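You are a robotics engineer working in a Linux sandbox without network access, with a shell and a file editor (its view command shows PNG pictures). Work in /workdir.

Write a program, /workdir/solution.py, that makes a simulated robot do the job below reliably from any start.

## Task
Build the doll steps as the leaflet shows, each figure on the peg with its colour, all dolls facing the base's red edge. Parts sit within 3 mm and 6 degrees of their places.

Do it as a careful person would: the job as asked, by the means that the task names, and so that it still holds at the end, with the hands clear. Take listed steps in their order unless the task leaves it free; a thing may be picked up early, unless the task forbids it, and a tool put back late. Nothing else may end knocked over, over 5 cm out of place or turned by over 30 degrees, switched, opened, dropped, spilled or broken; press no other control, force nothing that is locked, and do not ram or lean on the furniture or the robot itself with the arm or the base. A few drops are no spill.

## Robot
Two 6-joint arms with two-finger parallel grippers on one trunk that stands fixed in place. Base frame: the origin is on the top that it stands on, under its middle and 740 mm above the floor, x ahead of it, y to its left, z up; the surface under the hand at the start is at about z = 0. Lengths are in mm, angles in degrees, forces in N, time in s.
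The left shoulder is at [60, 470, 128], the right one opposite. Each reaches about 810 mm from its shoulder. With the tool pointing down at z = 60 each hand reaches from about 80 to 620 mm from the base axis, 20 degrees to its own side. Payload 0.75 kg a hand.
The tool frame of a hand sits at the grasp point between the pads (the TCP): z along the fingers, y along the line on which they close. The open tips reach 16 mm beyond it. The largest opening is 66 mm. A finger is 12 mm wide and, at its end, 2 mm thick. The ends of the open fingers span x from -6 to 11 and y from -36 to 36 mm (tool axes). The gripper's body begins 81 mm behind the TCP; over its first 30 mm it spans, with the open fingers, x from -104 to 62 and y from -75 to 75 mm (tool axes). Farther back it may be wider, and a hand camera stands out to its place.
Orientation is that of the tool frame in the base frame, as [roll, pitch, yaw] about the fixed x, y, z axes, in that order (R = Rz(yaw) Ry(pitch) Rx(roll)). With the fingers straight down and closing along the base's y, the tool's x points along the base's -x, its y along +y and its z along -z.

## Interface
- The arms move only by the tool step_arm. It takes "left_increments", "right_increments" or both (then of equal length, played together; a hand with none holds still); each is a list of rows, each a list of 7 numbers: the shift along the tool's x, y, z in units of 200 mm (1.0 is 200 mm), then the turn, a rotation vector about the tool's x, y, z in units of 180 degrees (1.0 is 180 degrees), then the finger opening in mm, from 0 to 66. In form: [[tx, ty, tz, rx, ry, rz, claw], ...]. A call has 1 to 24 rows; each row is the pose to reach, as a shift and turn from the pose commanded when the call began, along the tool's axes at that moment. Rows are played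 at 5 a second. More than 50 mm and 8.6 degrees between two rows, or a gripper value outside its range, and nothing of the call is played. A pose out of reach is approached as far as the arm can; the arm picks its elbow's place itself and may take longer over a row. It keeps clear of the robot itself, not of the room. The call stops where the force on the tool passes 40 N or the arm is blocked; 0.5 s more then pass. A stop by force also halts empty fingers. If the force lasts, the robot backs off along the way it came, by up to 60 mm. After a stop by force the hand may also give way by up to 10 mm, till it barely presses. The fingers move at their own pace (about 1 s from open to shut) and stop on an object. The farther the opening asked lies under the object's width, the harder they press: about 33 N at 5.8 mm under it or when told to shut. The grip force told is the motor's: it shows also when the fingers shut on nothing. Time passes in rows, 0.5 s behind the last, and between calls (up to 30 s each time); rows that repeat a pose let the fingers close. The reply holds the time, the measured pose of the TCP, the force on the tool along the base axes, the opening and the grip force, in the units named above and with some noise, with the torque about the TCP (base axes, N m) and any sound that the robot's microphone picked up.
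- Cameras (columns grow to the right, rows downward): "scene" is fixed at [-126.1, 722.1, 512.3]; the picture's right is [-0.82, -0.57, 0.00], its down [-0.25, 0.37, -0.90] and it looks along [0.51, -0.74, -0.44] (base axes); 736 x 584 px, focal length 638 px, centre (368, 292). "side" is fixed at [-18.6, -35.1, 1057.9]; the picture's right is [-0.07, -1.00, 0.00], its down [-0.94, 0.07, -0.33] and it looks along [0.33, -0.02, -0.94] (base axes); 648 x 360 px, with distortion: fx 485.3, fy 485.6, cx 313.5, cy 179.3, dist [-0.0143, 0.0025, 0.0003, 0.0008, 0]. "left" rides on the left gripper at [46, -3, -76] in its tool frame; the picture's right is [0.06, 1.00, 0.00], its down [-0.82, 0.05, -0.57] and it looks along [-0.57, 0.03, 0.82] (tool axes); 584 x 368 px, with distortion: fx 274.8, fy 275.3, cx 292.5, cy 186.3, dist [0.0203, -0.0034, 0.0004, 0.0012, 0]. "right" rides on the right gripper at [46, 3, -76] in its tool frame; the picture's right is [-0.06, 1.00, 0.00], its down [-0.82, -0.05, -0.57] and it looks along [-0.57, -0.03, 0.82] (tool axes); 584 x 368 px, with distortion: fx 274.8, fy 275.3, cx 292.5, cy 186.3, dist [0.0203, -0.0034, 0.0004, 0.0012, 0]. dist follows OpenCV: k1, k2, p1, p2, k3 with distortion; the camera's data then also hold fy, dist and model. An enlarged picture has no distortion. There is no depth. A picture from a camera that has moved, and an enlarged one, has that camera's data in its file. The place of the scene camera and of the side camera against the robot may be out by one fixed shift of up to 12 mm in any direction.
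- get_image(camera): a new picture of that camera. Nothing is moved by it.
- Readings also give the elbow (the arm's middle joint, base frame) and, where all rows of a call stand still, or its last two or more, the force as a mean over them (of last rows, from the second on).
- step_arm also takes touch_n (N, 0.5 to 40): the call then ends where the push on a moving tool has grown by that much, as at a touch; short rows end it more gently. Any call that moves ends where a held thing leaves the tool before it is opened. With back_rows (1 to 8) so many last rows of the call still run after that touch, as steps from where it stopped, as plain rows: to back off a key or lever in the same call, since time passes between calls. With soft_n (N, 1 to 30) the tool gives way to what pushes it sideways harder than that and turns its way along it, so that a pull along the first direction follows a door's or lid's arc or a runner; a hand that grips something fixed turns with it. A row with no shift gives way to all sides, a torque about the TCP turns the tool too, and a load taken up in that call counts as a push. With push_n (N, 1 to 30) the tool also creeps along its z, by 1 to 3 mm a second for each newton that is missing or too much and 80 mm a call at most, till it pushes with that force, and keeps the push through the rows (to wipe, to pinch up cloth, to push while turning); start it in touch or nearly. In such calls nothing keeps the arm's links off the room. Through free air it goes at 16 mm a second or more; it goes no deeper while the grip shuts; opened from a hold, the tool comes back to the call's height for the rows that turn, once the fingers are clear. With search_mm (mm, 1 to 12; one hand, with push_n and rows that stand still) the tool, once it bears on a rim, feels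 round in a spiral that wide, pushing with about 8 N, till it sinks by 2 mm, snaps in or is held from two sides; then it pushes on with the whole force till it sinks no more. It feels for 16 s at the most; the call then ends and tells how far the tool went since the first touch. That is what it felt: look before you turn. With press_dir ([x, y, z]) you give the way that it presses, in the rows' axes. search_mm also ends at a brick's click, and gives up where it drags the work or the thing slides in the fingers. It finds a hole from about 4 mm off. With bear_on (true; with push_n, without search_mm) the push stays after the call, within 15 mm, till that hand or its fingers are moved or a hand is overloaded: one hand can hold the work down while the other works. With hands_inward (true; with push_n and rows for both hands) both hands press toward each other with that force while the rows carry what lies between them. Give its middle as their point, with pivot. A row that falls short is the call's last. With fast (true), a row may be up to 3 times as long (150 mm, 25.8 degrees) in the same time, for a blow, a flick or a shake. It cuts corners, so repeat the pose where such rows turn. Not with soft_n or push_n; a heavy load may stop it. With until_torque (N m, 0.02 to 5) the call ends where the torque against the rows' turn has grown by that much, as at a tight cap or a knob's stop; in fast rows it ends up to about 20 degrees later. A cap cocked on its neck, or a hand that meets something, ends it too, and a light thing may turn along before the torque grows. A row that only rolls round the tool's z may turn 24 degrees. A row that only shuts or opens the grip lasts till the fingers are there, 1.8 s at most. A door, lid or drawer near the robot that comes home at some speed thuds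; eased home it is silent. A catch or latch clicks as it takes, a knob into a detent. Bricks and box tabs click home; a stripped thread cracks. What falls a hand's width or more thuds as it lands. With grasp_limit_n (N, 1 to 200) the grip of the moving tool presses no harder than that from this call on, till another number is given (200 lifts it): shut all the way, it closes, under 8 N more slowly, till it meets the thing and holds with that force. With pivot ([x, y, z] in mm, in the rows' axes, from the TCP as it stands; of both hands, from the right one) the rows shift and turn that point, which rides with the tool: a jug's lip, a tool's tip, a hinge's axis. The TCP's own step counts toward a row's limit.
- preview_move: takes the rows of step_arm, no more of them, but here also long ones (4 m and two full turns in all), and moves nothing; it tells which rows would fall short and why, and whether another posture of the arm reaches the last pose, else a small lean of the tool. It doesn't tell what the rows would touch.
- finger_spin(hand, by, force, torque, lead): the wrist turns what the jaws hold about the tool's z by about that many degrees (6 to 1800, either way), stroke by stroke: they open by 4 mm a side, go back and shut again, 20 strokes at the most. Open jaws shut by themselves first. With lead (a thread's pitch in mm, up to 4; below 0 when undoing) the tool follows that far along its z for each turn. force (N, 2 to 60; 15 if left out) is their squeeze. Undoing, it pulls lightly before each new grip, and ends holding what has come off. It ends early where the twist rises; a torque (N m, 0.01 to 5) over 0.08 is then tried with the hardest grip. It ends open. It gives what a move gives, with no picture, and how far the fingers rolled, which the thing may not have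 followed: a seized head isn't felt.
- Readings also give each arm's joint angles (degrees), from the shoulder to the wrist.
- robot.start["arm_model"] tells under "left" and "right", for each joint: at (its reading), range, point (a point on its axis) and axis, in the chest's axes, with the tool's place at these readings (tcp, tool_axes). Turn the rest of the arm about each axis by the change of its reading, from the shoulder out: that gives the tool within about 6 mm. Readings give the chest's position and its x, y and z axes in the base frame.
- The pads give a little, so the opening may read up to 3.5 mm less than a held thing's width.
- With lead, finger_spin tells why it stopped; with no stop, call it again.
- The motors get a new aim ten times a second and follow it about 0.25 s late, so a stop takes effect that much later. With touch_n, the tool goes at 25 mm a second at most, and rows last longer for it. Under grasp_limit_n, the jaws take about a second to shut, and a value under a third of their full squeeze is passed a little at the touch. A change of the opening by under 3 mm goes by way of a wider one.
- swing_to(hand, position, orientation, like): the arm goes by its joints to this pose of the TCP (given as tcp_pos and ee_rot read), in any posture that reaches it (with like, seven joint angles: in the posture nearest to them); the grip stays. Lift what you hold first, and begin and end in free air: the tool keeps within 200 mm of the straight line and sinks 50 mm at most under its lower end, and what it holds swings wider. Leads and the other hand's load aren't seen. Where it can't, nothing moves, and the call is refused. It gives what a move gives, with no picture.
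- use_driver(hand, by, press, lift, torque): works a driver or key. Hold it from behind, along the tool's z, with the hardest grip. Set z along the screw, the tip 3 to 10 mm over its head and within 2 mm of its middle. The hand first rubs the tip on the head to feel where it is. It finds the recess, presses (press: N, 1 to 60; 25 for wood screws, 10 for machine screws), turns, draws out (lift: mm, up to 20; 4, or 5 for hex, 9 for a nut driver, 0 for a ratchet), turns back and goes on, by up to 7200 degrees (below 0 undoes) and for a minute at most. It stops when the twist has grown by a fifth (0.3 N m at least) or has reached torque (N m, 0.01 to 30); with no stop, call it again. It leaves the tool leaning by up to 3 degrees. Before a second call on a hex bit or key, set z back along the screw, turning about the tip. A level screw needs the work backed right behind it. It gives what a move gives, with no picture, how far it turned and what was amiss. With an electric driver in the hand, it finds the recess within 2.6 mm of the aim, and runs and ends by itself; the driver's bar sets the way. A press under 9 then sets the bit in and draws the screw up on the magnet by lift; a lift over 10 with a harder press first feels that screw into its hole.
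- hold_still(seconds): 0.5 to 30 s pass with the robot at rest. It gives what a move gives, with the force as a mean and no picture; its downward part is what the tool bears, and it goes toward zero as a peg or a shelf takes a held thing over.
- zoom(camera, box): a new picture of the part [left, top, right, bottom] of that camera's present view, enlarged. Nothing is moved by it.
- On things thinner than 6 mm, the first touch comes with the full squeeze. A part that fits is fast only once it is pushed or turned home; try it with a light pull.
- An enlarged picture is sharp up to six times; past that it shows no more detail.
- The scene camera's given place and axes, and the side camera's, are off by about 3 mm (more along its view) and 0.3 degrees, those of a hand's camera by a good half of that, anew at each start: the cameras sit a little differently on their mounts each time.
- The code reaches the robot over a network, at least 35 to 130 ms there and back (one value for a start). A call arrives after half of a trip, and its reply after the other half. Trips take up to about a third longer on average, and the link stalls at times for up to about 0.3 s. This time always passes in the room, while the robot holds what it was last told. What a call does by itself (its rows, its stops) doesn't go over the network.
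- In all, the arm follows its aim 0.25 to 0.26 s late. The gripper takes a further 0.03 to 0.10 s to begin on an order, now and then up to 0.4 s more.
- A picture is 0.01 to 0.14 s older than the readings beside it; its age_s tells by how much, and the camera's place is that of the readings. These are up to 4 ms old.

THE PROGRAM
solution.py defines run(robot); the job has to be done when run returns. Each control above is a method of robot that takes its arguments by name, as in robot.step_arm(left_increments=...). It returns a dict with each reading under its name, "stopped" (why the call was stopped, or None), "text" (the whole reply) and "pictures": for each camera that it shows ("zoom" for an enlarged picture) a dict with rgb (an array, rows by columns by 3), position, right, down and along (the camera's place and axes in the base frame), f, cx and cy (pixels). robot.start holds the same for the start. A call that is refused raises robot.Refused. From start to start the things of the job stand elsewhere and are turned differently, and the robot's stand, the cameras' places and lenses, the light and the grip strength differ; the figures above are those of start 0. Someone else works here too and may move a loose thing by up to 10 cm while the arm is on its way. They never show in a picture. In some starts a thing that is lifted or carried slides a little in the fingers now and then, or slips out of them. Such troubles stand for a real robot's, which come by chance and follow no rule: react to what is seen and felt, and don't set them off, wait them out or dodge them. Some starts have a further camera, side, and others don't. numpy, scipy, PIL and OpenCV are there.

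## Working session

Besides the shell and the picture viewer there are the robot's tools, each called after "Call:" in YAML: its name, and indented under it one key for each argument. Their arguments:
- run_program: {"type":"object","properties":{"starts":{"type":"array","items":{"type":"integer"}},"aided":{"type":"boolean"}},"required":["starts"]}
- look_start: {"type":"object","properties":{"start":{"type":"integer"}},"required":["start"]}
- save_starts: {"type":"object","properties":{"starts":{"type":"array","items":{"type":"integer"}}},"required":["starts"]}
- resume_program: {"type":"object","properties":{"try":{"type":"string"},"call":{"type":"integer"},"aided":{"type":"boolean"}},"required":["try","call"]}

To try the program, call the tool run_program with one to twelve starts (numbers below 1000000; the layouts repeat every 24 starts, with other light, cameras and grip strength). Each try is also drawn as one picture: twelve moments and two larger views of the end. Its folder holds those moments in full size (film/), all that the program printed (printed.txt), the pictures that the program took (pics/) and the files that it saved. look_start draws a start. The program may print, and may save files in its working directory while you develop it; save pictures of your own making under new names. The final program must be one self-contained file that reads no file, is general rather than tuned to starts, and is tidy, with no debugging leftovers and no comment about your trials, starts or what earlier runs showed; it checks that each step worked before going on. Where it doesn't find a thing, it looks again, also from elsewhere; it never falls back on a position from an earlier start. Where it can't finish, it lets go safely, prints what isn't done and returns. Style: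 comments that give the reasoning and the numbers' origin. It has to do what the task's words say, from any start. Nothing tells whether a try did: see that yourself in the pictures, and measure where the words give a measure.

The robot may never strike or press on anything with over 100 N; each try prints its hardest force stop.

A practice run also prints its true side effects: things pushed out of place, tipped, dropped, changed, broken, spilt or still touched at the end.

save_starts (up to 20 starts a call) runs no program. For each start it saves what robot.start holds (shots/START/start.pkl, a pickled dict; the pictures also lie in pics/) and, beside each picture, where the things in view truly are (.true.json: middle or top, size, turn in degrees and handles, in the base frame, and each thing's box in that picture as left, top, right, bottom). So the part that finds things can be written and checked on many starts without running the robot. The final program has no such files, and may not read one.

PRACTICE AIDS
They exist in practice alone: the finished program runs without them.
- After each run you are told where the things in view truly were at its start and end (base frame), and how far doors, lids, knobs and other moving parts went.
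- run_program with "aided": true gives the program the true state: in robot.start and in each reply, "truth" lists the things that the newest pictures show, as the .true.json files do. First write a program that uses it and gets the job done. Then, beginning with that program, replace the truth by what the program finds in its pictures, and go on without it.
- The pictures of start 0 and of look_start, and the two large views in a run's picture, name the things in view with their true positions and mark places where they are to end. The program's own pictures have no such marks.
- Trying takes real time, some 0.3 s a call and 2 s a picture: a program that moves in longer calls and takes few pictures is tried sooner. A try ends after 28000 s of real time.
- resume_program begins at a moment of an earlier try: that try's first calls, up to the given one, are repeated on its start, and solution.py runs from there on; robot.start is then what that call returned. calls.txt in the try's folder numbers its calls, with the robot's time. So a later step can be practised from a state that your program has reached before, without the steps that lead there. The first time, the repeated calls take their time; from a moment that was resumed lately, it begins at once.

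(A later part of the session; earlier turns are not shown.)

```bash
cd /workdir; cat src/a_math.py src/b_shape.py src/c_arm.py
```

```text
from collections import namedtuple
from contextlib import suppress
from copy import copy
from functools import cache, cached_property
from itertools import product

import cv2
import numpy as np
from scipy.linalg import block_diag
from scipy.ndimage import gaussian_filter, gaussian_filter1d, minimum_filter
from scipy.spatial.distance import cdist
from scipy.spatial.transform import Rotation

cv2.setNumThreads(1)
import sys; TRACE = lambda *a: sys.modules["dev"].trace(*a) if "dev" in sys.modules else None

# --------------------------------------------------------------------------------------
# Poses: 4 x 4 matrices, lengths in mm, angles in radians (DEG converts).
# --------------------------------------------------------------------------------------
DEG = np.pi / 180


def rot_x(a):
    c, s = np.cos(a), np.sin(a)
    return np.array([[1.0, 0, 0], [0, c, -s], [0, s, c]])


def rot_y(a):
    c, s = np.cos(a), np.sin(a)
    return np.array([[c, 0, s], [0, 1.0, 0], [-s, 0, c]])


def rot_z(a):
    c, s = np.cos(a), np.sin(a)
    return np.array([[c, -s, 0], [s, c, 0], [0, 0, 1.0]])


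def pose(R=None, p=(0, 0, 0)):
    T = np.eye(4)
    if R is not None:
        T[:3, :3] = R
    T[:3, 3] = p
    return T


def shift(x=0.0, y=0.0, z=0.0):
    return pose(None, (x, y, z))


def flat(x, y, z, yaw):
    """The pose of something that stands level."""
    return pose(rot_z(yaw), (x, y, z))


def inv(T):
    return pose(T[:3, :3].T, -T[:3, :3].T @ T[:3, 3])


def apply(T, points):
    return np.asarray(points, float) @ T[:3, :3].T + T[:3, 3]


def small(x):
    """Six numbers (shift, rotation vector) as a pose."""
    return pose(cv2.Rodrigues(np.array(x[3:6], float))[0], x[:3])


def six(T):
    """The inverse of small()."""
    return np.r_[T[:3, 3], Rotation.from_matrix(T[:3, :3]).as_rotvec()]


def between(A, B, share):
    """The pose at that share of the straight way from A to B."""
    return A @ small(six(inv(A) @ B) * share)


def gap(A, B):
    """How far two poses lie apart, as (mm, degrees)."""
    x = six(inv(A) @ B)
    return np.linalg.norm(x[:3]), np.linalg.norm(x[3:]) / DEG


def yaw_of(T):
    return np.arctan2(T[1, 0] - T[0, 1], T[0, 0] + T[1, 1])


def wrap(a):
    return (a + np.pi) % (2 * np.pi) - np.pi


def unit(v):
    return v / (np.linalg.norm(v, axis=-1, keepdims=True) + 1e-12)


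def spread(mm, degrees):
    """Six standard deviations, for shifts along and turns about x, y and z."""
    return np.r_[np.broadcast_to(mm, 3), np.broadcast_to(degrees, 3) * DEG].astype(float)
from a_math import *

# --------------------------------------------------------------------------------------
# Shapes: unions of boxes and upright cone sections. One model serves to predict the edges
# that a camera sees, to tell what hides what, and to keep the hands clear.
# --------------------------------------------------------------------------------------
(NOTHING, WOOD, PALE, FELT, RED, GREEN, YELLOW, ORANGE, WHITE, PINK, BLUE, PURPLE, BLACK, GREY,
 SKIN, BROWN, PEG, HEAD, HOLE) = range(19)


class Shape:
    def __init__(self):
        self.boxes, self.cones = [], []

    def box(self, paint, xs, ys, zs, frame=np.eye(4)):
        ends = np.array([xs, ys, zs], float)
        self.boxes.append((paint, frame @ shift(*ends.mean(1)), abs(ends[:, 1] - ends[:, 0]) / 2))
        return self

    def lathe(self, x, y, profile):
        """A turned solid. Each (z, radius, paint) begins a section that ends at the next."""
        for (z0, r0, paint), (z1, r1, _) in zip(profile, profile[1:]):
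            if z1 > z0:
                self.cones.append((paint, x, y, z0, z1, r0, r1))
        return self

    def disc(self, paint, x, y, z0, z1, radius):
        return self.lathe(x, y, [(z0, radius, paint), (z1, radius, paint)])

    def done(self):
        """Tabulates the solids, and points 1 mm apart along all their edges."""
        self.paint = np.array([b[0] for b in self.boxes] + [c[0] for c in self.cones], int)
        self.R = np.array([b[1][:3, :3] for b in self.boxes]).reshape(-1, 3, 3)
        self.middle = np.array([b[1][:3, 3] for b in self.boxes]).reshape(-1, 3)
        self.half = np.array([b[2] for b in self.boxes]).reshape(-1, 3)
        self.cone = np.array([c[1:] for c in self.cones], float).reshape(-1, 6).T
        points, along = [], []
        for _, T, half in self.boxes:
            for axis in range(3):
                n = int(2 * half[axis] + 0.63)
                for a, b in ((1, 1), (1, -1), (-1, 1), (-1, -1)):
                    p = np.tile(np.roll([0, a, b], axis) * half, (n, 1))
                    p[:, axis] = ((np.arange(n) + 0.5) / n * 2 - 1) * half[axis]
                    points.append(apply(T, p))
                    along.append(np.tile(T[:3, axis], (n, 1)))
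        rims = {(x, y, z, r) for _, x, y, z0, z1, r0, r1 in self.cones for z, r in ((z0, r0), (z1, r1))}
        for x, y, z, r in sorted(rims):
            a = np.linspace(0, 2 * np.pi, int(6.3 * r + 0.63), endpoint=False)
            points.append(np.c_[x + r * np.cos(a), y + r * np.sin(a), np.full(len(a), z)])
            along.append(np.c_[-np.sin(a), np.cos(a), 0 * a])
        self.points, self.along = np.vstack(points), np.vstack(along)
        self.lo, self.hi = self.points.min(0), self.points.max(0)
        self.centre, self.radius = (self.lo + self.hi) / 2, np.linalg.norm(self.hi - self.lo) / 2
        return self

    @cached_property
    def skin(self):
        """Random points on the surface, with their paints and normals, as seen from all round."""
        rng, found = np.random.default_rng(0), []
        for eye in self.centre + 2000 * unit(rng.normal(size=(40, 3))):
            rays = unit(rng.uniform(self.lo, self.hi, (150, 3)) - eye)
            t, paint, normal = self.cast(eye, rays)
            found.append(np.c_[eye + t[:, None] * rays, paint, normal][np.isfinite(t)])
        found = rng.permutation(np.vstack(found))
        return found[:, :3], found[:, 3].astype(int), found[:, 4:]

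    @cached_property
    def balls(self):
        """The surface as small balls (x, y, z, radius), close enough that no doll fits between."""
        points = np.vstack([self.points, self.skin[0]])
        points = points[np.unique(np.floor(points / (11 if self.radius < 50 else 17)), axis=0, return_index=True)[1]]
        return np.c_[points, np.zeros(len(points))]

    def edges(self, eye):
        """Edge points and their directions, with the cones' outlines as seen from the eye."""
        x, y, z0, z1, r0, r1 = self.cone
        points, along = [self.points], [self.along]
        slope = (r1 - r0) / (z1 - z0)
        cosine = (r0 + slope * (eye[2] - z0)) / (np.hypot(eye[0] - x, eye[1] - y) + 1e-9)
        length = np.hypot(z1 - z0, r1 - r0)
        for i in np.flatnonzero((abs(cosine) < 1) & (length > 0.9)):
            n = int(length[i] + 0.63)
            t = (np.arange(n)[:, None] + 0.5) / n
            for sign in (1, -1):
                a = np.arctan2(eye[1] - y[i], eye[0] - x[i]) + sign * np.arccos(cosine[i])
                p = np.array([x[i] + r0[i] * np.cos(a), y[i] + r0[i] * np.sin(a), z0[i]])
                q = np.array([x[i] + r1[i] * np.cos(a), y[i] + r1[i] * np.sin(a), z1[i]])
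                points.append(p + t * (q - p))
                along.append(np.tile((q - p) / length[i], (n, 1)))
        return np.vstack(points), np.vstack(along)

    def cast(self, eye, rays):
        """Where rays from the eye first hit: distance (inf if not), paint, surface normal."""
        hits, rows = [], np.arange(len(rays))
        with np.errstate(divide="ignore", invalid="ignore"):
            if self.boxes:
                o = np.einsum("mji,mj->im", self.R, eye - self.middle)
                d = [rays @ self.R[:, :, k].T + 1e-12 for k in range(3)]
                enter = [(-np.sign(d[k]) * self.half[:, k] - o[k]) / d[k] for k in range(3)]
                leave = [enter[k] + 2 * self.half[:, k] / abs(d[k]) for k in range(3)]
                t = np.maximum(np.maximum(enter[0], enter[1]), enter[2])
                hits.append(np.where((t > 0) & (t <= np.minimum(np.minimum(leave[0], leave[1]), leave[2])),
                                     t, np.inf))
            if self.cones:
                x, y, z0, z1, r0, r1 = self.cone
                slope = (r1 - r0) / (z1 - z0)
                ox, oy, radius = eye[0] - x, eye[1] - y, r0 + slope * (eye[2] - z0)
                dx, dy, dz = rays[:, :1], rays[:, 1:2], rays[:, 2:] + 1e-12
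                a = dx * dx + dy * dy - (slope * dz) ** 2
                b = ox * dx + oy * dy - radius * slope * dz
                wall = (-b - np.sqrt(b * b - a * (ox * ox + oy * oy - radius * radius))) / a
                z = eye[2] + wall * dz
                wall = np.where((z >= z0) & (z <= z1) & (wall > 0), wall, np.inf)
                lid = (np.where(dz < 0, z1, z0) - eye[2]) / dz
                inside = (ox + lid * dx) ** 2 + (oy + lid * dy) ** 2 <= np.where(dz < 0, r1, r0) ** 2
                lid = np.where(inside & (lid > 0), lid, np.inf)
                hits.append(np.minimum(wall, lid))
        hits = np.hstack(hits)
        first = hits.argmin(1)
        t = hits[rows, first]
        normal = np.zeros((len(rays), 3))
        i = np.flatnonzero(np.isfinite(t) & (first < len(self.boxes)))
        if len(i):
            normal[i] = self.R[first[i], :, np.argmax([e[i, first[i]] for e in enter], 0)]
        i = np.flatnonzero(np.isfinite(t) & (first >= len(self.boxes)))
        if len(i):
            c = first[i] - len(self.boxes)
            out = unit(eye[:2] + t[i, None] * rays[i, :2] - np.c_[x[c], y[c]])
            normal[i] = np.where((lid[i, c] < wall[i, c])[:, None], [0, 0, 1.0], unit(np.c_[out, -slope[c]]))
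        normal *= -np.sign(np.sum(normal * rays, 1, keepdims=True))
        return t, np.where(np.isfinite(t), self.paint[first], NOTHING), normal

    def distance(self, points):
        """The distance of each point from the shape, below zero inside it."""
        parts = []
        if self.boxes:
            offset = np.einsum("mji,mj->im", self.R, self.middle)
            d = [abs(points @ self.R[:, :, k].T - offset[k]) - self.half[:, k] for k in range(3)]
            parts.append(np.sqrt(sum(np.maximum(e, 0) ** 2 for e in d))
                         + np.minimum(np.maximum(np.maximum(d[0], d[1]), d[2]), 0))
        if self.cones:
            x, y, z0, z1, r0, r1 = self.cone
            z = points[:, 2:]
            radius = r0 + (r1 - r0) * np.clip((z - z0) / (z1 - z0), 0, 1)
            dr = np.hypot(points[:, :1] - x, points[:, 1:2] - y) - radius
            dz = np.maximum(z0 - z, z - z1)
            parts.append(np.hypot(np.maximum(dr, 0), np.maximum(dz, 0)) + np.minimum(np.maximum(dr, dz), 0))
        return np.hstack(parts).min(1)


class Body:
    """A shape that rides on its parent; local is its pose in the parent's frame."""

    def __init__(self, name, shape, local, parent=None):
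        self.name, self.shape, self.local, self.parent = name, shape, local, parent

    @property
    def T(self):
        return self.local if self.parent is None else self.parent.T @ self.local

    def put(self, T, parent):
        self.local, self.parent = inv(parent.T) @ T, parent

    def rides_on(self, other):
        return self is other or (self.parent is not None and self.parent.rides_on(other))

    def doubt(self, frame, mm, degrees):
        """The square root of a pose covariance, from spreads along and about the frame's axes."""
        T = inv(self.T) @ frame
        R = T[:3, :3]
        return np.block([[R, np.cross(T[:3, 3], R.T).T], [np.zeros((3, 3)), R]]) * spread(mm, degrees)

    def level_doubt(self, mm, degrees, sink=0.0, lean=0.0):
        """doubt() for a thing that may have slid and turned on what it rests on."""
        return self.doubt(shift(*apply(self.T, self.shape.centre)), (mm, mm, sink), (lean, lean, degrees))


def cast(bodies, eye, rays):
    """Shape.cast over many bodies, with unit rays in the base frame."""
    t, paint, normal = np.full(len(rays), np.inf), np.zeros(len(rays), int), np.zeros((len(rays), 3))
    for body in bodies:
        T = body.T
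        R = T[:3, :3]
        o, d = R.T @ (eye - T[:3, 3]), rays @ R + 1e-12
        a, b = (body.shape.lo - 0.5 - o) / d, (body.shape.hi + 0.5 - o) / d
        enter, leave = np.minimum(a, b).max(1), np.maximum(a, b).min(1)
        i = np.flatnonzero((enter < leave) & (leave > 0) & (enter < t))
        if len(i):
            ti, pi, ni = body.shape.cast(o, d[i])
            nearer = ti < t[i]
            i = i[nearer]
            t[i], paint[i], normal[i] = ti[nearer], pi[nearer], ni[nearer] @ R.T
    return t, paint, normal
from b_shape import *

# --------------------------------------------------------------------------------------
# The arms. Link lengths and joint ranges are those of robot.start["arm_model"]; the
# ranges are drawn in by a few degrees, so that the soft joints never lean on a stop.
# --------------------------------------------------------------------------------------
UPPER, BEND, FORE, HAND = np.hypot(300, 59.55), np.arctan2(59.55, 300), 300.0, 199.7
LOWEST = np.array([-170, -100, 22, -170, 12, -170]) * DEG
HIGHEST = np.array([170, 67, 165, 170, 123, 170]) * DEG
OPEN = 66.0
# What may be wrong between the readings and the camera: six joint zeros, the camera's
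# seat, the joints' give under their load (per N m), and the seat of the whole arm.
ARM_SPREAD = np.r_[np.full(6, 3 * DEG), spread(1.5, 0.2), np.array([0, 0.3, 0.5, 1, 1, 1]) * DEG,
                   spread(1.5, 0.2)]
# How far a joint comes to rest from its aim, by sag and friction: after it has turned
# toward lower angles, when it is left alone, and after it has turned toward higher ones.
LAG = np.array([[0.13, 1.15, 0.8, 0.22, 0.28, 0.22], [0, 0.75, 0.42, 0, 0.12, 0],
                [-0.12, 0.25, 0.05, -0.2, -0.1, -0.22]]) * DEG
SAG = LAG[1]
# The hand as balls (x, y, z, radius) in the tool frame; a finger's y counts from its pad.
FINGER = np.array([(x, r, z, r) for z, r, xs in (
    (14.5, 1.5, (-2, 3, 8)), (8, 2.7, (-3.5, 3, 9.5)), (-1, 4.5, (-4.5, 3, 10.5)), (-13, 6.7, (-6, 12)),
    (-27, 9.5, (-8.5, 14.5)), (-45, 12.5, (-12, 18)), (-65, 12.5, (-9, 15))) for x in xs])
PALM = np.array([(x, y, -91, 17) for x in (-9, 19) for y in (-61, -37, -12, 12, 37, 61)]
                + [(50, 0, -86, 17)] + [(x, 0, -124, 29) for x in (-40, -65, -91)]
                + [(0, 0, z, 42) for z in (-135, -170, -205)], float)


class Trouble(Exception):
    """A step did not go as planned; the caller looks again and tries anew."""


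def read_pose(reply, name):
    turn = Rotation.from_euler("xyz", reply[name + "_ee_rot"], degrees=True)
    return pose(turn.as_matrix(), reply[name + "_tcp_pos"])


def hand_balls(width):
    finger = FINGER + [0, width / 2, 0, 0]
    return np.vstack([finger, finger * [1, -1, 1, 1], PALM])


class Arm:
    """One arm. q holds the joints as read and aim the joints as last commanded.

    hand is the tool frame as a Body: where the readings put it once the arm's errors are
    allowed for, corrected by rest, what the latest picture showed beyond that.
    """

    def __init__(self, robot, name):
        self.robot, self.name = robot, name
        self.shoulder = np.array([60, 470.0 if name == "left" else -470.0, 128])
        self.errors, self.rest = np.zeros(len(ARM_SPREAD)), np.eye(4)
        self.way, self.urge = np.zeros(6, int), np.zeros(6)
        self.hand, self.grip = Body(name, None, np.eye(4)), OPEN
        self.held, self.held_width = None, 0.0
        self.take(robot.start)
        self.aim = self.q

    def take(self, reply):
        self.reading = read_pose(reply, self.name)
        self.q = self.joints(self.reading)
        self.width = reply[self.name + "_grip_width"]
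        self.force = np.array(reply[self.name + "_contact_force"])
        self.hand.local = self.tool(self.q)
        return reply

    def links(self, q):
        """The frames of the upper arm at the shoulder, the forearm at the elbow, and the tool."""
        waist = rot_z(q[0])
        upper = pose(waist @ rot_y(q[1] + BEND), self.shoulder)
        fore = pose(waist @ rot_y(q[1] + q[2]), self.shoulder + UPPER * upper[:3, 2])
        R = fore[:3, :3] @ rot_z(q[3]) @ rot_y(q[4]) @ rot_z(q[5])
        return upper, fore, pose(R, fore[:3, 3] + FORE * fore[:3, 2] + HAND * R[:, 2])

    def joints(self, T):
        """The joints that read as this pose, elbow up; out of reach, the arm is stretched."""
        w = T[:3, 3] - HAND * T[:3, 2] - self.shoulder
        bend = np.arccos(np.clip((w @ w - UPPER ** 2 - FORE ** 2) / (2 * UPPER * FORE), -1, 1))
        lean = np.arctan2(np.hypot(w[0], w[1]), w[2]) - np.arctan2(FORE * np.sin(bend), UPPER + FORE * np.cos(bend))
        waist = np.arctan2(w[1], w[0])
        M = (rot_z(waist) @ rot_y(lean + bend)).T @ T[:3, :3]
        return np.array([waist, lean - BEND, bend + BEND, np.arctan2(M[1, 2], M[0, 2]),
                         np.arccos(np.clip(M[2, 2], -1, 1)), np.arctan2(M[2, 1], -M[2, 0])])

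    def load(self, q):
        """The weight's torque on each joint in N m, for links of 0.8, 0.7 and 0.9 kg."""
        upper, fore, tool = self.links(q)
        elbow, wrist = fore[:3, 3], tool[:3, 3] - HAND * tool[:3, 2]
        hand = 0.9 * (tool[:3, :3] @ [-8, 0, 75.0])
        at_elbow = hand + 1.25 * (wrist - elbow)
        at_shoulder = at_elbow + 2.0 * (elbow - self.shoulder)
        pitch = fore[:3, :3] @ rot_z(q[3])[:, 1]
        pairs = ((upper[:, 1], at_shoulder), (fore[:, 1], at_elbow), (fore[:, 2], hand), (pitch, hand),
                 (tool[:, 2], hand))
        return 9.81e-3 * np.array([0] + [axis[1] * m[0] - axis[0] * m[1] for axis, m in pairs])

    def seat(self, errors):
        return shift(*self.shoulder) @ small(errors[18:24]) @ shift(*-self.shoulder)

    def true(self, q, errors):
        """Where the fingers are at these readings, if the arm has these errors."""
        return self.seat(errors) @ self.links(q + errors[:6] + errors[12:18] * self.load(q))[2]

    def tool(self, q):
        return self.true(q, self.errors) @ self.rest

    def solve(self, T, spare=0.0):
        """The readings that put the fingers at T; None unless each joint has spare degrees left."""
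        e = self.errors
        real = self.joints(inv(self.seat(e)) @ T @ inv(self.rest))
        q = real - e[:6]
        if np.any(q < LOWEST - 0.1) or np.any(q > HIGHEST + 0.1) or real[2] < BEND + 5 * DEG:
            return None
        for _ in range(2):
            q = real - e[:6] - e[12:18] * self.load(q)
        return q if np.all((q > LOWEST + spare * DEG) & (q < HIGHEST - spare * DEG)) else None

    def balls(self, q, width):
        """Balls (x, y, z, radius) round the hand, the forearm and the upper arm."""
        upper, fore, _ = self.links(q + self.errors[:6])
        hand = hand_balls(width)
        along = np.array([[0, 0, z] for z in (50, 100, 150, 200, 250, 300)])
        links = np.vstack([apply(fore, along - [0, 0, 50]), apply(upper, along[2:])])
        return np.vstack([np.c_[apply(self.tool(q), hand[:, :3]), hand[:, 3]], np.c_[links, np.full(10, 37)]])

    def play(self, aims, grip=None):
        """Sends joint aims as rows of poses, each relative to the command before the call."""
        self.grip = self.grip if grip is None else float(np.clip(grip, 0, OPEN))
        steps = []
        for a, b in zip([self.aim, *aims], aims):
            # A row may move 50 mm and turn 8.6 degrees.
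            mm, degrees = gap(self.links(a)[2], self.links(b)[2])
            steps += list(np.linspace(a, b, int(max(mm / 46, degrees / 8)) + 2)[1:])
        for first in range(0, len(steps), 24):
            origin, part = inv(self.links(self.aim)[2]), steps[first:first + 24]
            rows = [[*(six(origin @ self.links(q)[2]) / np.repeat([200, np.pi], 3)).tolist(), self.grip]
                    for q in part]
            try:
                reply = self.take(self.robot.step_arm(**{self.name + "_increments": rows}))
            except self.robot.Refused as refusal:
                raise Trouble(f"a move of the {self.name} arm was refused: {refusal}") from None
            self.aim = part[-1]
            TRACE("play", self, part)
            if reply["stopped"]:
                self.sync()
                raise Trouble(f"the {self.name} arm stopped: {reply['stopped']}")

    def sync(self):
        """After a stop the robot's command is unknown; a swing to where the arm is sets it anew."""
        self.aim = self.q - SAG
        T = self.links(self.aim)[2]
        try:
            self.take(self.robot.swing_to(
                hand=self.name, position=T[:3, 3].tolist(),
                orientation=Rotation.from_matrix(T[:3, :3]).as_euler("xyz", degrees=True).tolist()))
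        except self.robot.Refused as refusal:
            print(f"The {self.name} arm goes on from its readings: {refusal}")

    def follow(self, path, grip=None):
        """Takes the joints through these readings, aiming past each by its lag."""
        aims, self.way, self.urge = [], np.zeros(6, int), np.zeros(6)
        for last, q in zip([self.q, *path], path):
            self.way = np.where(abs(q - last) > 0.01 * DEG, np.sign(q - last), self.way).astype(int)
            aims.append(q - LAG[self.way + 1, range(6)])
        self.play(aims, grip)

    def nudge(self, goal, slack):
        """One small correction toward these readings.

        A joint within its slack is aimed at the middle of its friction, so that it sticks.
        One that has not followed the last aim is urged harder.
        """
        off = goal - self.q
        way = (np.sign(off) * (abs(off) > slack)).astype(int)
        self.urge = np.clip(self.urge + 0.6 * off, -DEG, DEG) * (way == self.way) * abs(way)
        self.way = way
        self.play([np.where(way, goal, self.q) - LAG[way + 1, range(6)] + self.urge])
```

```bash
cd /workdir; cat src/d_sight.py src/e_parts.py
```

```text
from b_shape import *


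class View:
    """One picture. mount is the camera's pose on the hand, a Body, that carries it."""

    def __init__(self, picture, hand, mount):
        self.rgb = np.asarray(picture["rgb"], np.float32)
        self.f, self.c = picture["f"], np.array([picture["cx"], picture["cy"]]) - 0.5
        self.size = np.array(self.rgb.shape[1::-1])
        self.hand, self.mount = hand, mount
        self.free = np.ones(self.rgb.shape[:2], bool)

    @property
    def camera(self):
        return self.hand.T @ self.mount

    def hide(self, points):
        """Leaves the outline of these points (camera frame) out of every search."""
        outline = np.clip(self.project(points), -5000, 5000)
        mask = self.free.astype(np.uint8)
        cv2.fillConvexPoly(mask, cv2.convexHull(np.rint(outline).astype(np.int32)), 0)
        self.free = mask > 0

    def project(self, X):
        """Points in the camera's frame to pixels."""
        return self.f * X[..., :2] / np.maximum(X[..., 2:], 1e-6) + self.c

    def rays(self, pixels):
        xy = (pixels - self.c) / self.f
        return unit(np.concatenate([xy, np.ones_like(xy[..., :1])], -1))

    def usable(self, pixels):
        at = np.rint(np.clip(pixels, 0, self.size - 1)).astype(int)
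        return np.all((pixels > 1) & (pixels < self.size - 2), -1) & self.free[at[..., 1], at[..., 0]]

    def sample(self, pixels):
        return cv2.remap(self.rgb, pixels.astype(np.float32), None, cv2.INTER_LINEAR,
                         borderMode=cv2.BORDER_REPLICATE)


def chroma(rgb):
    """Colour without brightness: red against green, and yellow against blue."""
    r, g, b = rgb[..., 0], rgb[..., 1], rgb[..., 2]
    return np.stack([r - g, (r + g - 2 * b) / 1.732], -1) / (np.maximum(np.maximum(r, g), b) + 20)[..., None]


COLOURS = np.zeros((19, 3)) + 128
COLOURS[WOOD:] = [(180, 122, 85), (200, 155, 90), (150, 150, 150), (180, 40, 33), (42, 108, 58), (245, 192, 28),
                  (210, 92, 20), (225, 218, 215), (236, 106, 166), (43, 72, 172), (100, 50, 148), (50, 43, 41),
                  (188, 202, 226), (230, 180, 140), (150, 95, 55), (200, 155, 90), (50, 43, 41), (50, 43, 41)]
TINT = chroma(COLOURS)


def likeness(rgb, paint):
    """From 0 to 1, whether a colour can be that paint. Gloss pales a paint but keeps its hue."""
    seen, tint = chroma(rgb), TINT[paint]
    strength = np.clip(np.sum(seen * tint, -1) / (np.sum(tint * tint, -1) + 1e-9), 0.6, 1.2)
    miss = np.sum((seen - strength[..., None] * tint) ** 2, -1)
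    return np.where((paint == NOTHING) | (paint >= HEAD), 0.8, 0.1 + 0.9 * np.exp(-miss / (2 * 0.13 ** 2)))


def visible_edges(view, body, scene, spacing):
    """The body's edge points that should show in the view, about spacing pixels apart.

    Gives the points (body frame), their pixels, the edge's normal in the picture, and the
    paints behind and ahead along that normal.
    """
    camera = view.camera
    to_camera = inv(camera) @ body.T
    points, along = body.shape.edges(inv(to_camera)[:3, 3])
    X = apply(to_camera, points)
    pixels = view.project(X)
    run = view.project(X + 0.1 * along @ to_camera[:3, :3].T) - pixels
    # The golden ratio thins the points evenly, however long an edge looks.
    keep = (np.arange(len(X)) * 0.618034 % 1 < np.linalg.norm(run, axis=1) * 10 / spacing)
    keep &= (X[:, 2] > 15) & view.usable(pixels)
    points, pixels, depth = points[keep], pixels[keep], np.linalg.norm(X[keep], axis=1)
    normal = unit(run[keep][:, ::-1] * [1, -1])
    # Four rays across the edge: it has to be in front, part two different surfaces, and
    # have no other edge within two pixels that would blur into it.
    across = pixels + np.array([-1.4, -0.3, 0.3, 1.4])[:, None, None] * normal
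    t, paint, face = cast(scene, camera[:3, 3], view.rays(across.reshape(-1, 2)) @ camera[:3, :3].T)
    t, paint, face = np.minimum(t, 1e4).reshape(4, -1), paint.reshape(4, -1), face.reshape(4, -1, 3)

    def alike(a, b, step):
        smooth = (np.sum(face[a] * face[b], 1) > 0.75) & (abs(t[a] - t[b]) < step * depth / view.f)
        return (paint[a] == paint[b]) & (smooth | (paint[a] == NOTHING))

    good = abs(np.minimum(t[1], t[2]) - depth) < 0.5 + 4 * depth / view.f
    good &= ~alike(1, 2, 8) & alike(0, 1, 20) & alike(2, 3, 20)
    return points[good], pixels[good], normal[good], paint[1, good], paint[2, good]


def edge_peaks(view, pixels, normal, behind, ahead, reach):
    """For each edge point, the weight of a real edge at each half pixel along its normal."""
    offsets = np.arange(-2 * reach - 4, 2 * reach + 5) / 2
    line = pixels[:, None] + offsets[:, None] * normal[:, None]
    sideways = (normal[:, ::-1] * [1, -1])[:, None]
    # The mean of five parallel lines quiets the grain of the felt and of the camera.
    rgb = sum(view.sample(line + k * sideways) for k in (-2.4, -1.2, 0, 1.2, 2.4)) / 5
    change = np.linalg.norm(rgb[:, 4:] - rgb[:, :-4], axis=2)
    top = (change[:, 1:-1] > change[:, :-2]) & (change[:, 1:-1] >= change[:, 2:])
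    i, j = np.nonzero(top & view.usable(line[:, 3:-3]))
    j = j + 1
    low, mid, high = change[i, j - 1], change[i, j], change[i, j + 1]
    where = j + 0.5 * (low - high) / (low - 2 * mid + high)
    first, second = rgb[i, np.maximum(j - 2, 0)], rgb[i, np.minimum(j + 6, len(offsets) - 1)]
    contrast = mid / (np.linalg.norm(first + second, axis=1) / 2 + 40)
    weight = contrast ** 3 / (contrast ** 3 + 0.15 ** 3)
    weight *= likeness(first, behind[i]) * likeness(second, ahead[i])
    # Where a line crosses many edges, finding one of them says little.
    weight /= np.maximum(np.bincount(i, weight, len(pixels)) / (1 + reach / 15), 1)[i]
    table = np.zeros((2,) + change.shape)
    table[0, i, j], table[1, i, j] = weight, weight * (where / 2 - reach - 1)
    return table


def best_match(table, J, start, sigma, tries, rng):
    """The change of the unknowns (in units of their spread) that lays the edges on the peaks.

    J gives each edge point's shift in pixels per unit. From several random guesses, each
    point is drawn to the peaks near it, with "near" narrowing from round to round.
    """
    count, width = table.shape[1:]
    rows, reach = np.arange(count), (width - 1) / 4
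    x = np.vstack([np.zeros(len(start)), rng.normal(size=(tries - 1, len(start))) - start])
    outer = (J[:, :, None] * J[:, None, :]).reshape(count, -1)
    for blur in sigma:
        mass, moment = gaussian_filter1d(table, 2 * blur, axis=2, mode="constant") * (5 * blur)
        # Neighbouring points share their errors (light, blur), so each counts for less.
        trust = 1 / (4 * blur * blur)
        for _ in range(3):
            moved = x @ J.T
            at = np.clip(np.rint(2 * (moved + reach)).astype(int), 0, width - 1)
            near = mass[rows, at] * (abs(moved) < reach + 1)
            weight = trust * near / (near + 0.15)
            target = moment[rows, at] / (mass[rows, at] + 1e-9)
            H = (weight @ outer).reshape(-1, len(start), len(start)) + np.eye(len(start))
            x = np.linalg.solve(H, ((weight * target) @ J - start)[..., None])[..., 0]
        score = np.log1p(near / 0.15).sum(1) - np.sum((x + start) ** 2, 1)
        order = np.argsort(-score)[:max(6, len(x) // 2)]
        x, H, near = x[order], H[order], near[order]
    return x[0], H[0], near[0]


class Fit:
    """How well the pictures bore the model out: for each body, seen is the number of its edge
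    points that should show and support the share of them found."""

    def __init__(self, tracked, owner, near, state, root, covariance):
        self.seen = {b: int(np.sum(owner == k)) for k, b in enumerate(tracked)}
        self.support = {b: np.sum(near[owner == k] > 0.15) / max(self.seen[b], 1) for k, b in enumerate(tracked)}
        self.found = np.sum(near > 0.15) / (len(near) + 10)
        self.score = np.log1p(near / 0.15).sum() - state @ state
        self.change = (root @ state).reshape(-1, 6)
        self.covariance = root @ covariance @ root.T

    def shows(self, body, share, points=20):
        return self.seen.get(body, 0) >= points and self.support[body] >= share


def fit(views, free, tracked, scene, wide=True):
    """Moves the free bodies, and all that rides on them, till the tracked ones' edges match.

    free gives each body's doubt(); the hands that carry the cameras may be among them.
    The scene holds whatever can hide an edge.
    """
    rng = np.random.default_rng(0)
    start = [b.local for b in free]
    root = block_diag(*free.values())
    root = root[:, root.any(0)]
    state = np.zeros(root.shape[1])
    for stage in range(0 if wide else 1, 4):
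        found, rows, owner = [], [], []
        for view in views:
            camera = view.camera
            for k, body in enumerate(tracked):
                if not in_sight(view, body):
                    continue
                points, pixels, normal, *paints = visible_edges(view, body, scene, 6 if stage else 9)
                if not len(points):
                    continue
                X = apply(inv(camera) @ body.T, points)
                pull = np.c_[normal, -np.sum(normal * X[:, :2], 1) / X[:, 2]] * view.f / X[:, 2:]
                J = np.zeros((len(X), len(root)))
                for n, node in enumerate(free):
                    sign = body.rides_on(node) - view.hand.rides_on(node)
                    if sign:
                        to_node = inv(node.T) @ camera
                        g = pull @ to_node[:3, :3].T
                        J[:, 6 * n:6 * n + 6] = sign * np.c_[g, np.cross(apply(to_node, X), g)]
                found.append((view, pixels, normal, *paints))
                rows.append(J @ root)
                owner += [k] * len(X)
        near, H = np.zeros(0), np.eye(len(state))
        if not found:
            break
        J = np.vstack(rows)
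        doubt = np.percentile(np.linalg.norm(J, axis=1), 85)
        reach = int(np.clip(2.5 * doubt, 5, 70)) if stage == 0 else (int(np.clip(doubt, 5, 9)), 4, 3)[stage - 1]
        table = np.concatenate([edge_peaks(*f, reach) for f in found], 1)
        blurs = [b for b in (12, 7, 4, 2.4, 1.4, 0.8) if b <= max(reach / 3, 0.8)]
        step, H, near = best_match(table, J, state, blurs, (48, 1, 1, 1)[stage], rng)
        state += step
        for body, local, change in zip(free, start, (root @ state).reshape(-1, 6)):
            body.local = local @ small(change)
    return Fit(tracked, np.array(owner, int), near, state, root, np.linalg.inv(H))


def in_sight(view, body):
    X = apply(inv(view.camera) @ body.T, body.shape.centre)
    margin = body.shape.radius * 1.6
    return np.all((X[:2] > -view.c / view.f * X[2] - margin)
                  & (X[:2] < (view.size - view.c) / view.f * X[2] + margin))
from d_sight import *

# --------------------------------------------------------------------------------------
# The kit, as measured in enlarged pictures. Each part's frame has its origin in the middle
# of its underside, x to the right as one faces the steps, y to the back and z up.
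# --------------------------------------------------------------------------------------
TRAY_TOP, BASE_TOP, GROOVE_FLOOR, SIDE_X = 18.0, 20.0, 12.0, 112.0
STEP_TOPS, STEP_YS, TREAD_TOP, PEG_Y, ARCH_Y = (35.0, 71.0, 107.0), (-54.0, 0.0, 54.0), 8.0, -6.0, 16.5
# A doll's head is a ball, with hair beyond HAIRLINE from the nose, and spots (azimuth, height, radius).
HEAD_Z, HEAD_RADIUS, HAIRLINE = 50.0, 9.6, 68.5 * DEG
SPOTS = ((-23.3, 50.9, 1.15), (23.3, 50.9, 1.15), (0, 53.9, 0.8), (0, 46.1, 1.1))
TREADS = {"green tread": (GREEN, {YELLOW: -84, BLUE: -28, PINK: 28, WHITE: 84}),
          "yellow tread": (YELLOW, {PURPLE: -66, GREEN: 0, ORANGE: 66}),
          "red tread": (RED, {RED: -66, GREY: 0, BLACK: 66})}

FIGURES = {"blue": BLUE, "purple": PURPLE, "pink": PINK, "orange": ORANGE, "yellow": YELLOW, "grey": GREY,
           "green": GREEN, "white": WHITE, "red": RED, "black": BLACK}
# Where the tray's racks hold the parts, in the tray's frame.
RACKS = {"first side": (185, 92, 18), "second side": (240, 92, 18), "green tread": (-295, 66, 27),
         "yellow tread": (-295, -102, 27), "red tread": (-295, -18, 27), "arch": (-295, 145.3, 29)}


def tray_shape():
    s = Shape().box(WOOD, (-429, 429), (-142, 178.5), (0, TRAY_TOP - 0.5))
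    s.box(FELT, (-423.7, 423.7), (-136.7, 173.2), (TRAY_TOP - 1, TRAY_TOP))
    for k in (-1, 1):
        for x in (185, 240):
            s.box(WOOD, (x + 5 * k, x + 13 * k), (42, 142), (TRAY_TOP, TRAY_TOP + 9))
        for y in (66, -18, -102):
            s.box(WOOD, (-295 + 66 * k, -295 + 74 * k), (y - 21, y + 19), (TRAY_TOP, TRAY_TOP + 9))
        s.box(WOOD, (-295 + 100 * k, -295 + 124 * k), (133.3, 157.3), (TRAY_TOP, TRAY_TOP + 11))
    return s.done()


def base_shape():
    s = Shape().box(RED, (-128, 128), (-93, -82.7), (0, BASE_TOP))
    s.box(WOOD, (-128, 128), (-82.7, -81.6), (0, BASE_TOP)).box(WOOD, (-128, 128), (81.6, 93), (0, BASE_TOP))
    s.box(WOOD, (-107, 107), (-81.6, 81.6), (0, BASE_TOP))
    for k in (-1, 1):
        s.box(WOOD, (107 * k, 117 * k), (-81.6, 81.6), (0, GROOVE_FLOOR))
        s.box(WOOD, (117 * k, 128 * k), (-81.6, 81.6), (0, BASE_TOP))
    return s.done()


def side_shape():
    s = Shape()
    for y, top in zip(STEP_YS, STEP_TOPS):
        s.box(PALE, (-4.5, 4.5), (y - 27, y + 27), (0, top))
        s.lathe(0, y + PEG_Y, [(top, 3, PALE), (top + 9, 3, PALE), (top + 12, 1.7, PALE)])
    return s.done()


def tread_shape(paint, discs):
    top = TREAD_TOP
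    s = Shape().box(paint, (-124, 124), (-26, 26), (0, top))
    for colour, x in discs.items():
        s.disc(WHITE, x, PEG_Y, top, top + 0.02, 19.5).disc(colour, x, PEG_Y, top + 0.02, top + 0.04, 18)
        s.lathe(x, PEG_Y, [(top, 4, PEG), (top + 5.5, 4, PEG), (top + 8, 2.8, PEG)])
    for x in (-SIDE_X, SIDE_X):
        for y in (PEG_Y, ARCH_Y) if paint == RED else (PEG_Y,):
            s.disc(HOLE, x, y, top, top + 0.02, 3.5)
    return s.done()


def doll_shape(paint):
    hem = {YELLOW: RED, WHITE: RED, ORANGE: GREEN, PINK: GREEN}.get(paint, YELLOW)
    body = [(0, 14.8, paint), (1.5, 15, hem), (5.5, 15, paint), (10, 14.6, paint), (20, 12.3, paint),
            (28, 9, hem), (29.3, 8.7, paint), (30, 8.5, paint), (36, 9.8, paint), (40, 8.7, paint)]
    head = [(HEAD_Z + HEAD_RADIUS * np.sin(a), HEAD_RADIUS * np.cos(a), HEAD)
            for a in np.array([-62, -40, -14, 14, 42, 66, 88]) * DEG]
    if paint in (RED, BLACK):
        head[4:] = [(56.5, 7.3, YELLOW), (59, 7.8, YELLOW), (69, 0.7, YELLOW)]
    return Shape().lathe(0, 0, body + head).done()


def pot_shape():
    return Shape().lathe(0, 0, [
        (0, 12, GREY), (6, 14.5, GREY), (12, 16.7, RED), (16, 17, GREY), (19, 16.3, GREY), (26, 13, GREY),
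        (29.5, 8, GREY), (33.5, 11.7, GREY), (33.5, 9.5, GREEN), (40, 12, GREEN), (46, 13, GREEN),
        (46, 9.3, BROWN), (51, 7.8, BROWN), (60, 1, BROWN)]).done()


def arch_shape():
    s = Shape()
    for x in (-SIDE_X, SIDE_X):
        s.box(ORANGE, (x - 10.5, x + 10.5), (-6.5, 6.5), (0, 10))
        s.box(ORANGE, (x - 9, x + 9), (-4, 4), (10, 29.5))
        s.lathe(x, 0, [(-7, 2, PALE), (-5, 3, PALE), (0, 3, PALE)])
    a = np.linspace(0, np.pi, 25)
    line = np.c_[SIDE_X * np.cos(a), 0 * a, 29.5 + 64 * np.sin(a)]
    for p, q in zip(line, line[1:]):
        half = np.linalg.norm(q - p) / 2 + 0.3
        s.box(ORANGE, (-9, 9), (-4, 4), (-half, half), pose(rot_y(np.arctan2(*(q - p)[::2])), (p + q) / 2))
    return s.done()


def leaflet_shape():
    return Shape().box(WHITE, (-215, 215), (0, 1), (0, 305)).done()


def slab_shape(xs, ys, top):
    return Shape().box(WOOD, xs, ys, (0, top)).done()


def room_shape():
    """The table, the wall behind it, the camera pole and the arms' own feet, in the base frame."""
    s = Shape().box(WOOD, (-100, 900), (-660, 660), (-40, 0)).box(WHITE, (715, 900), (-900, 900), (0, 1000))
    s.disc(BLACK, 0, 0, 0, 1000, 55)
    for y in (-470, 470):
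        s.disc(BLACK, 60, y, 0, 16, 105).disc(BLACK, 60, y, 16, 170, 58)
    return s.done()
```

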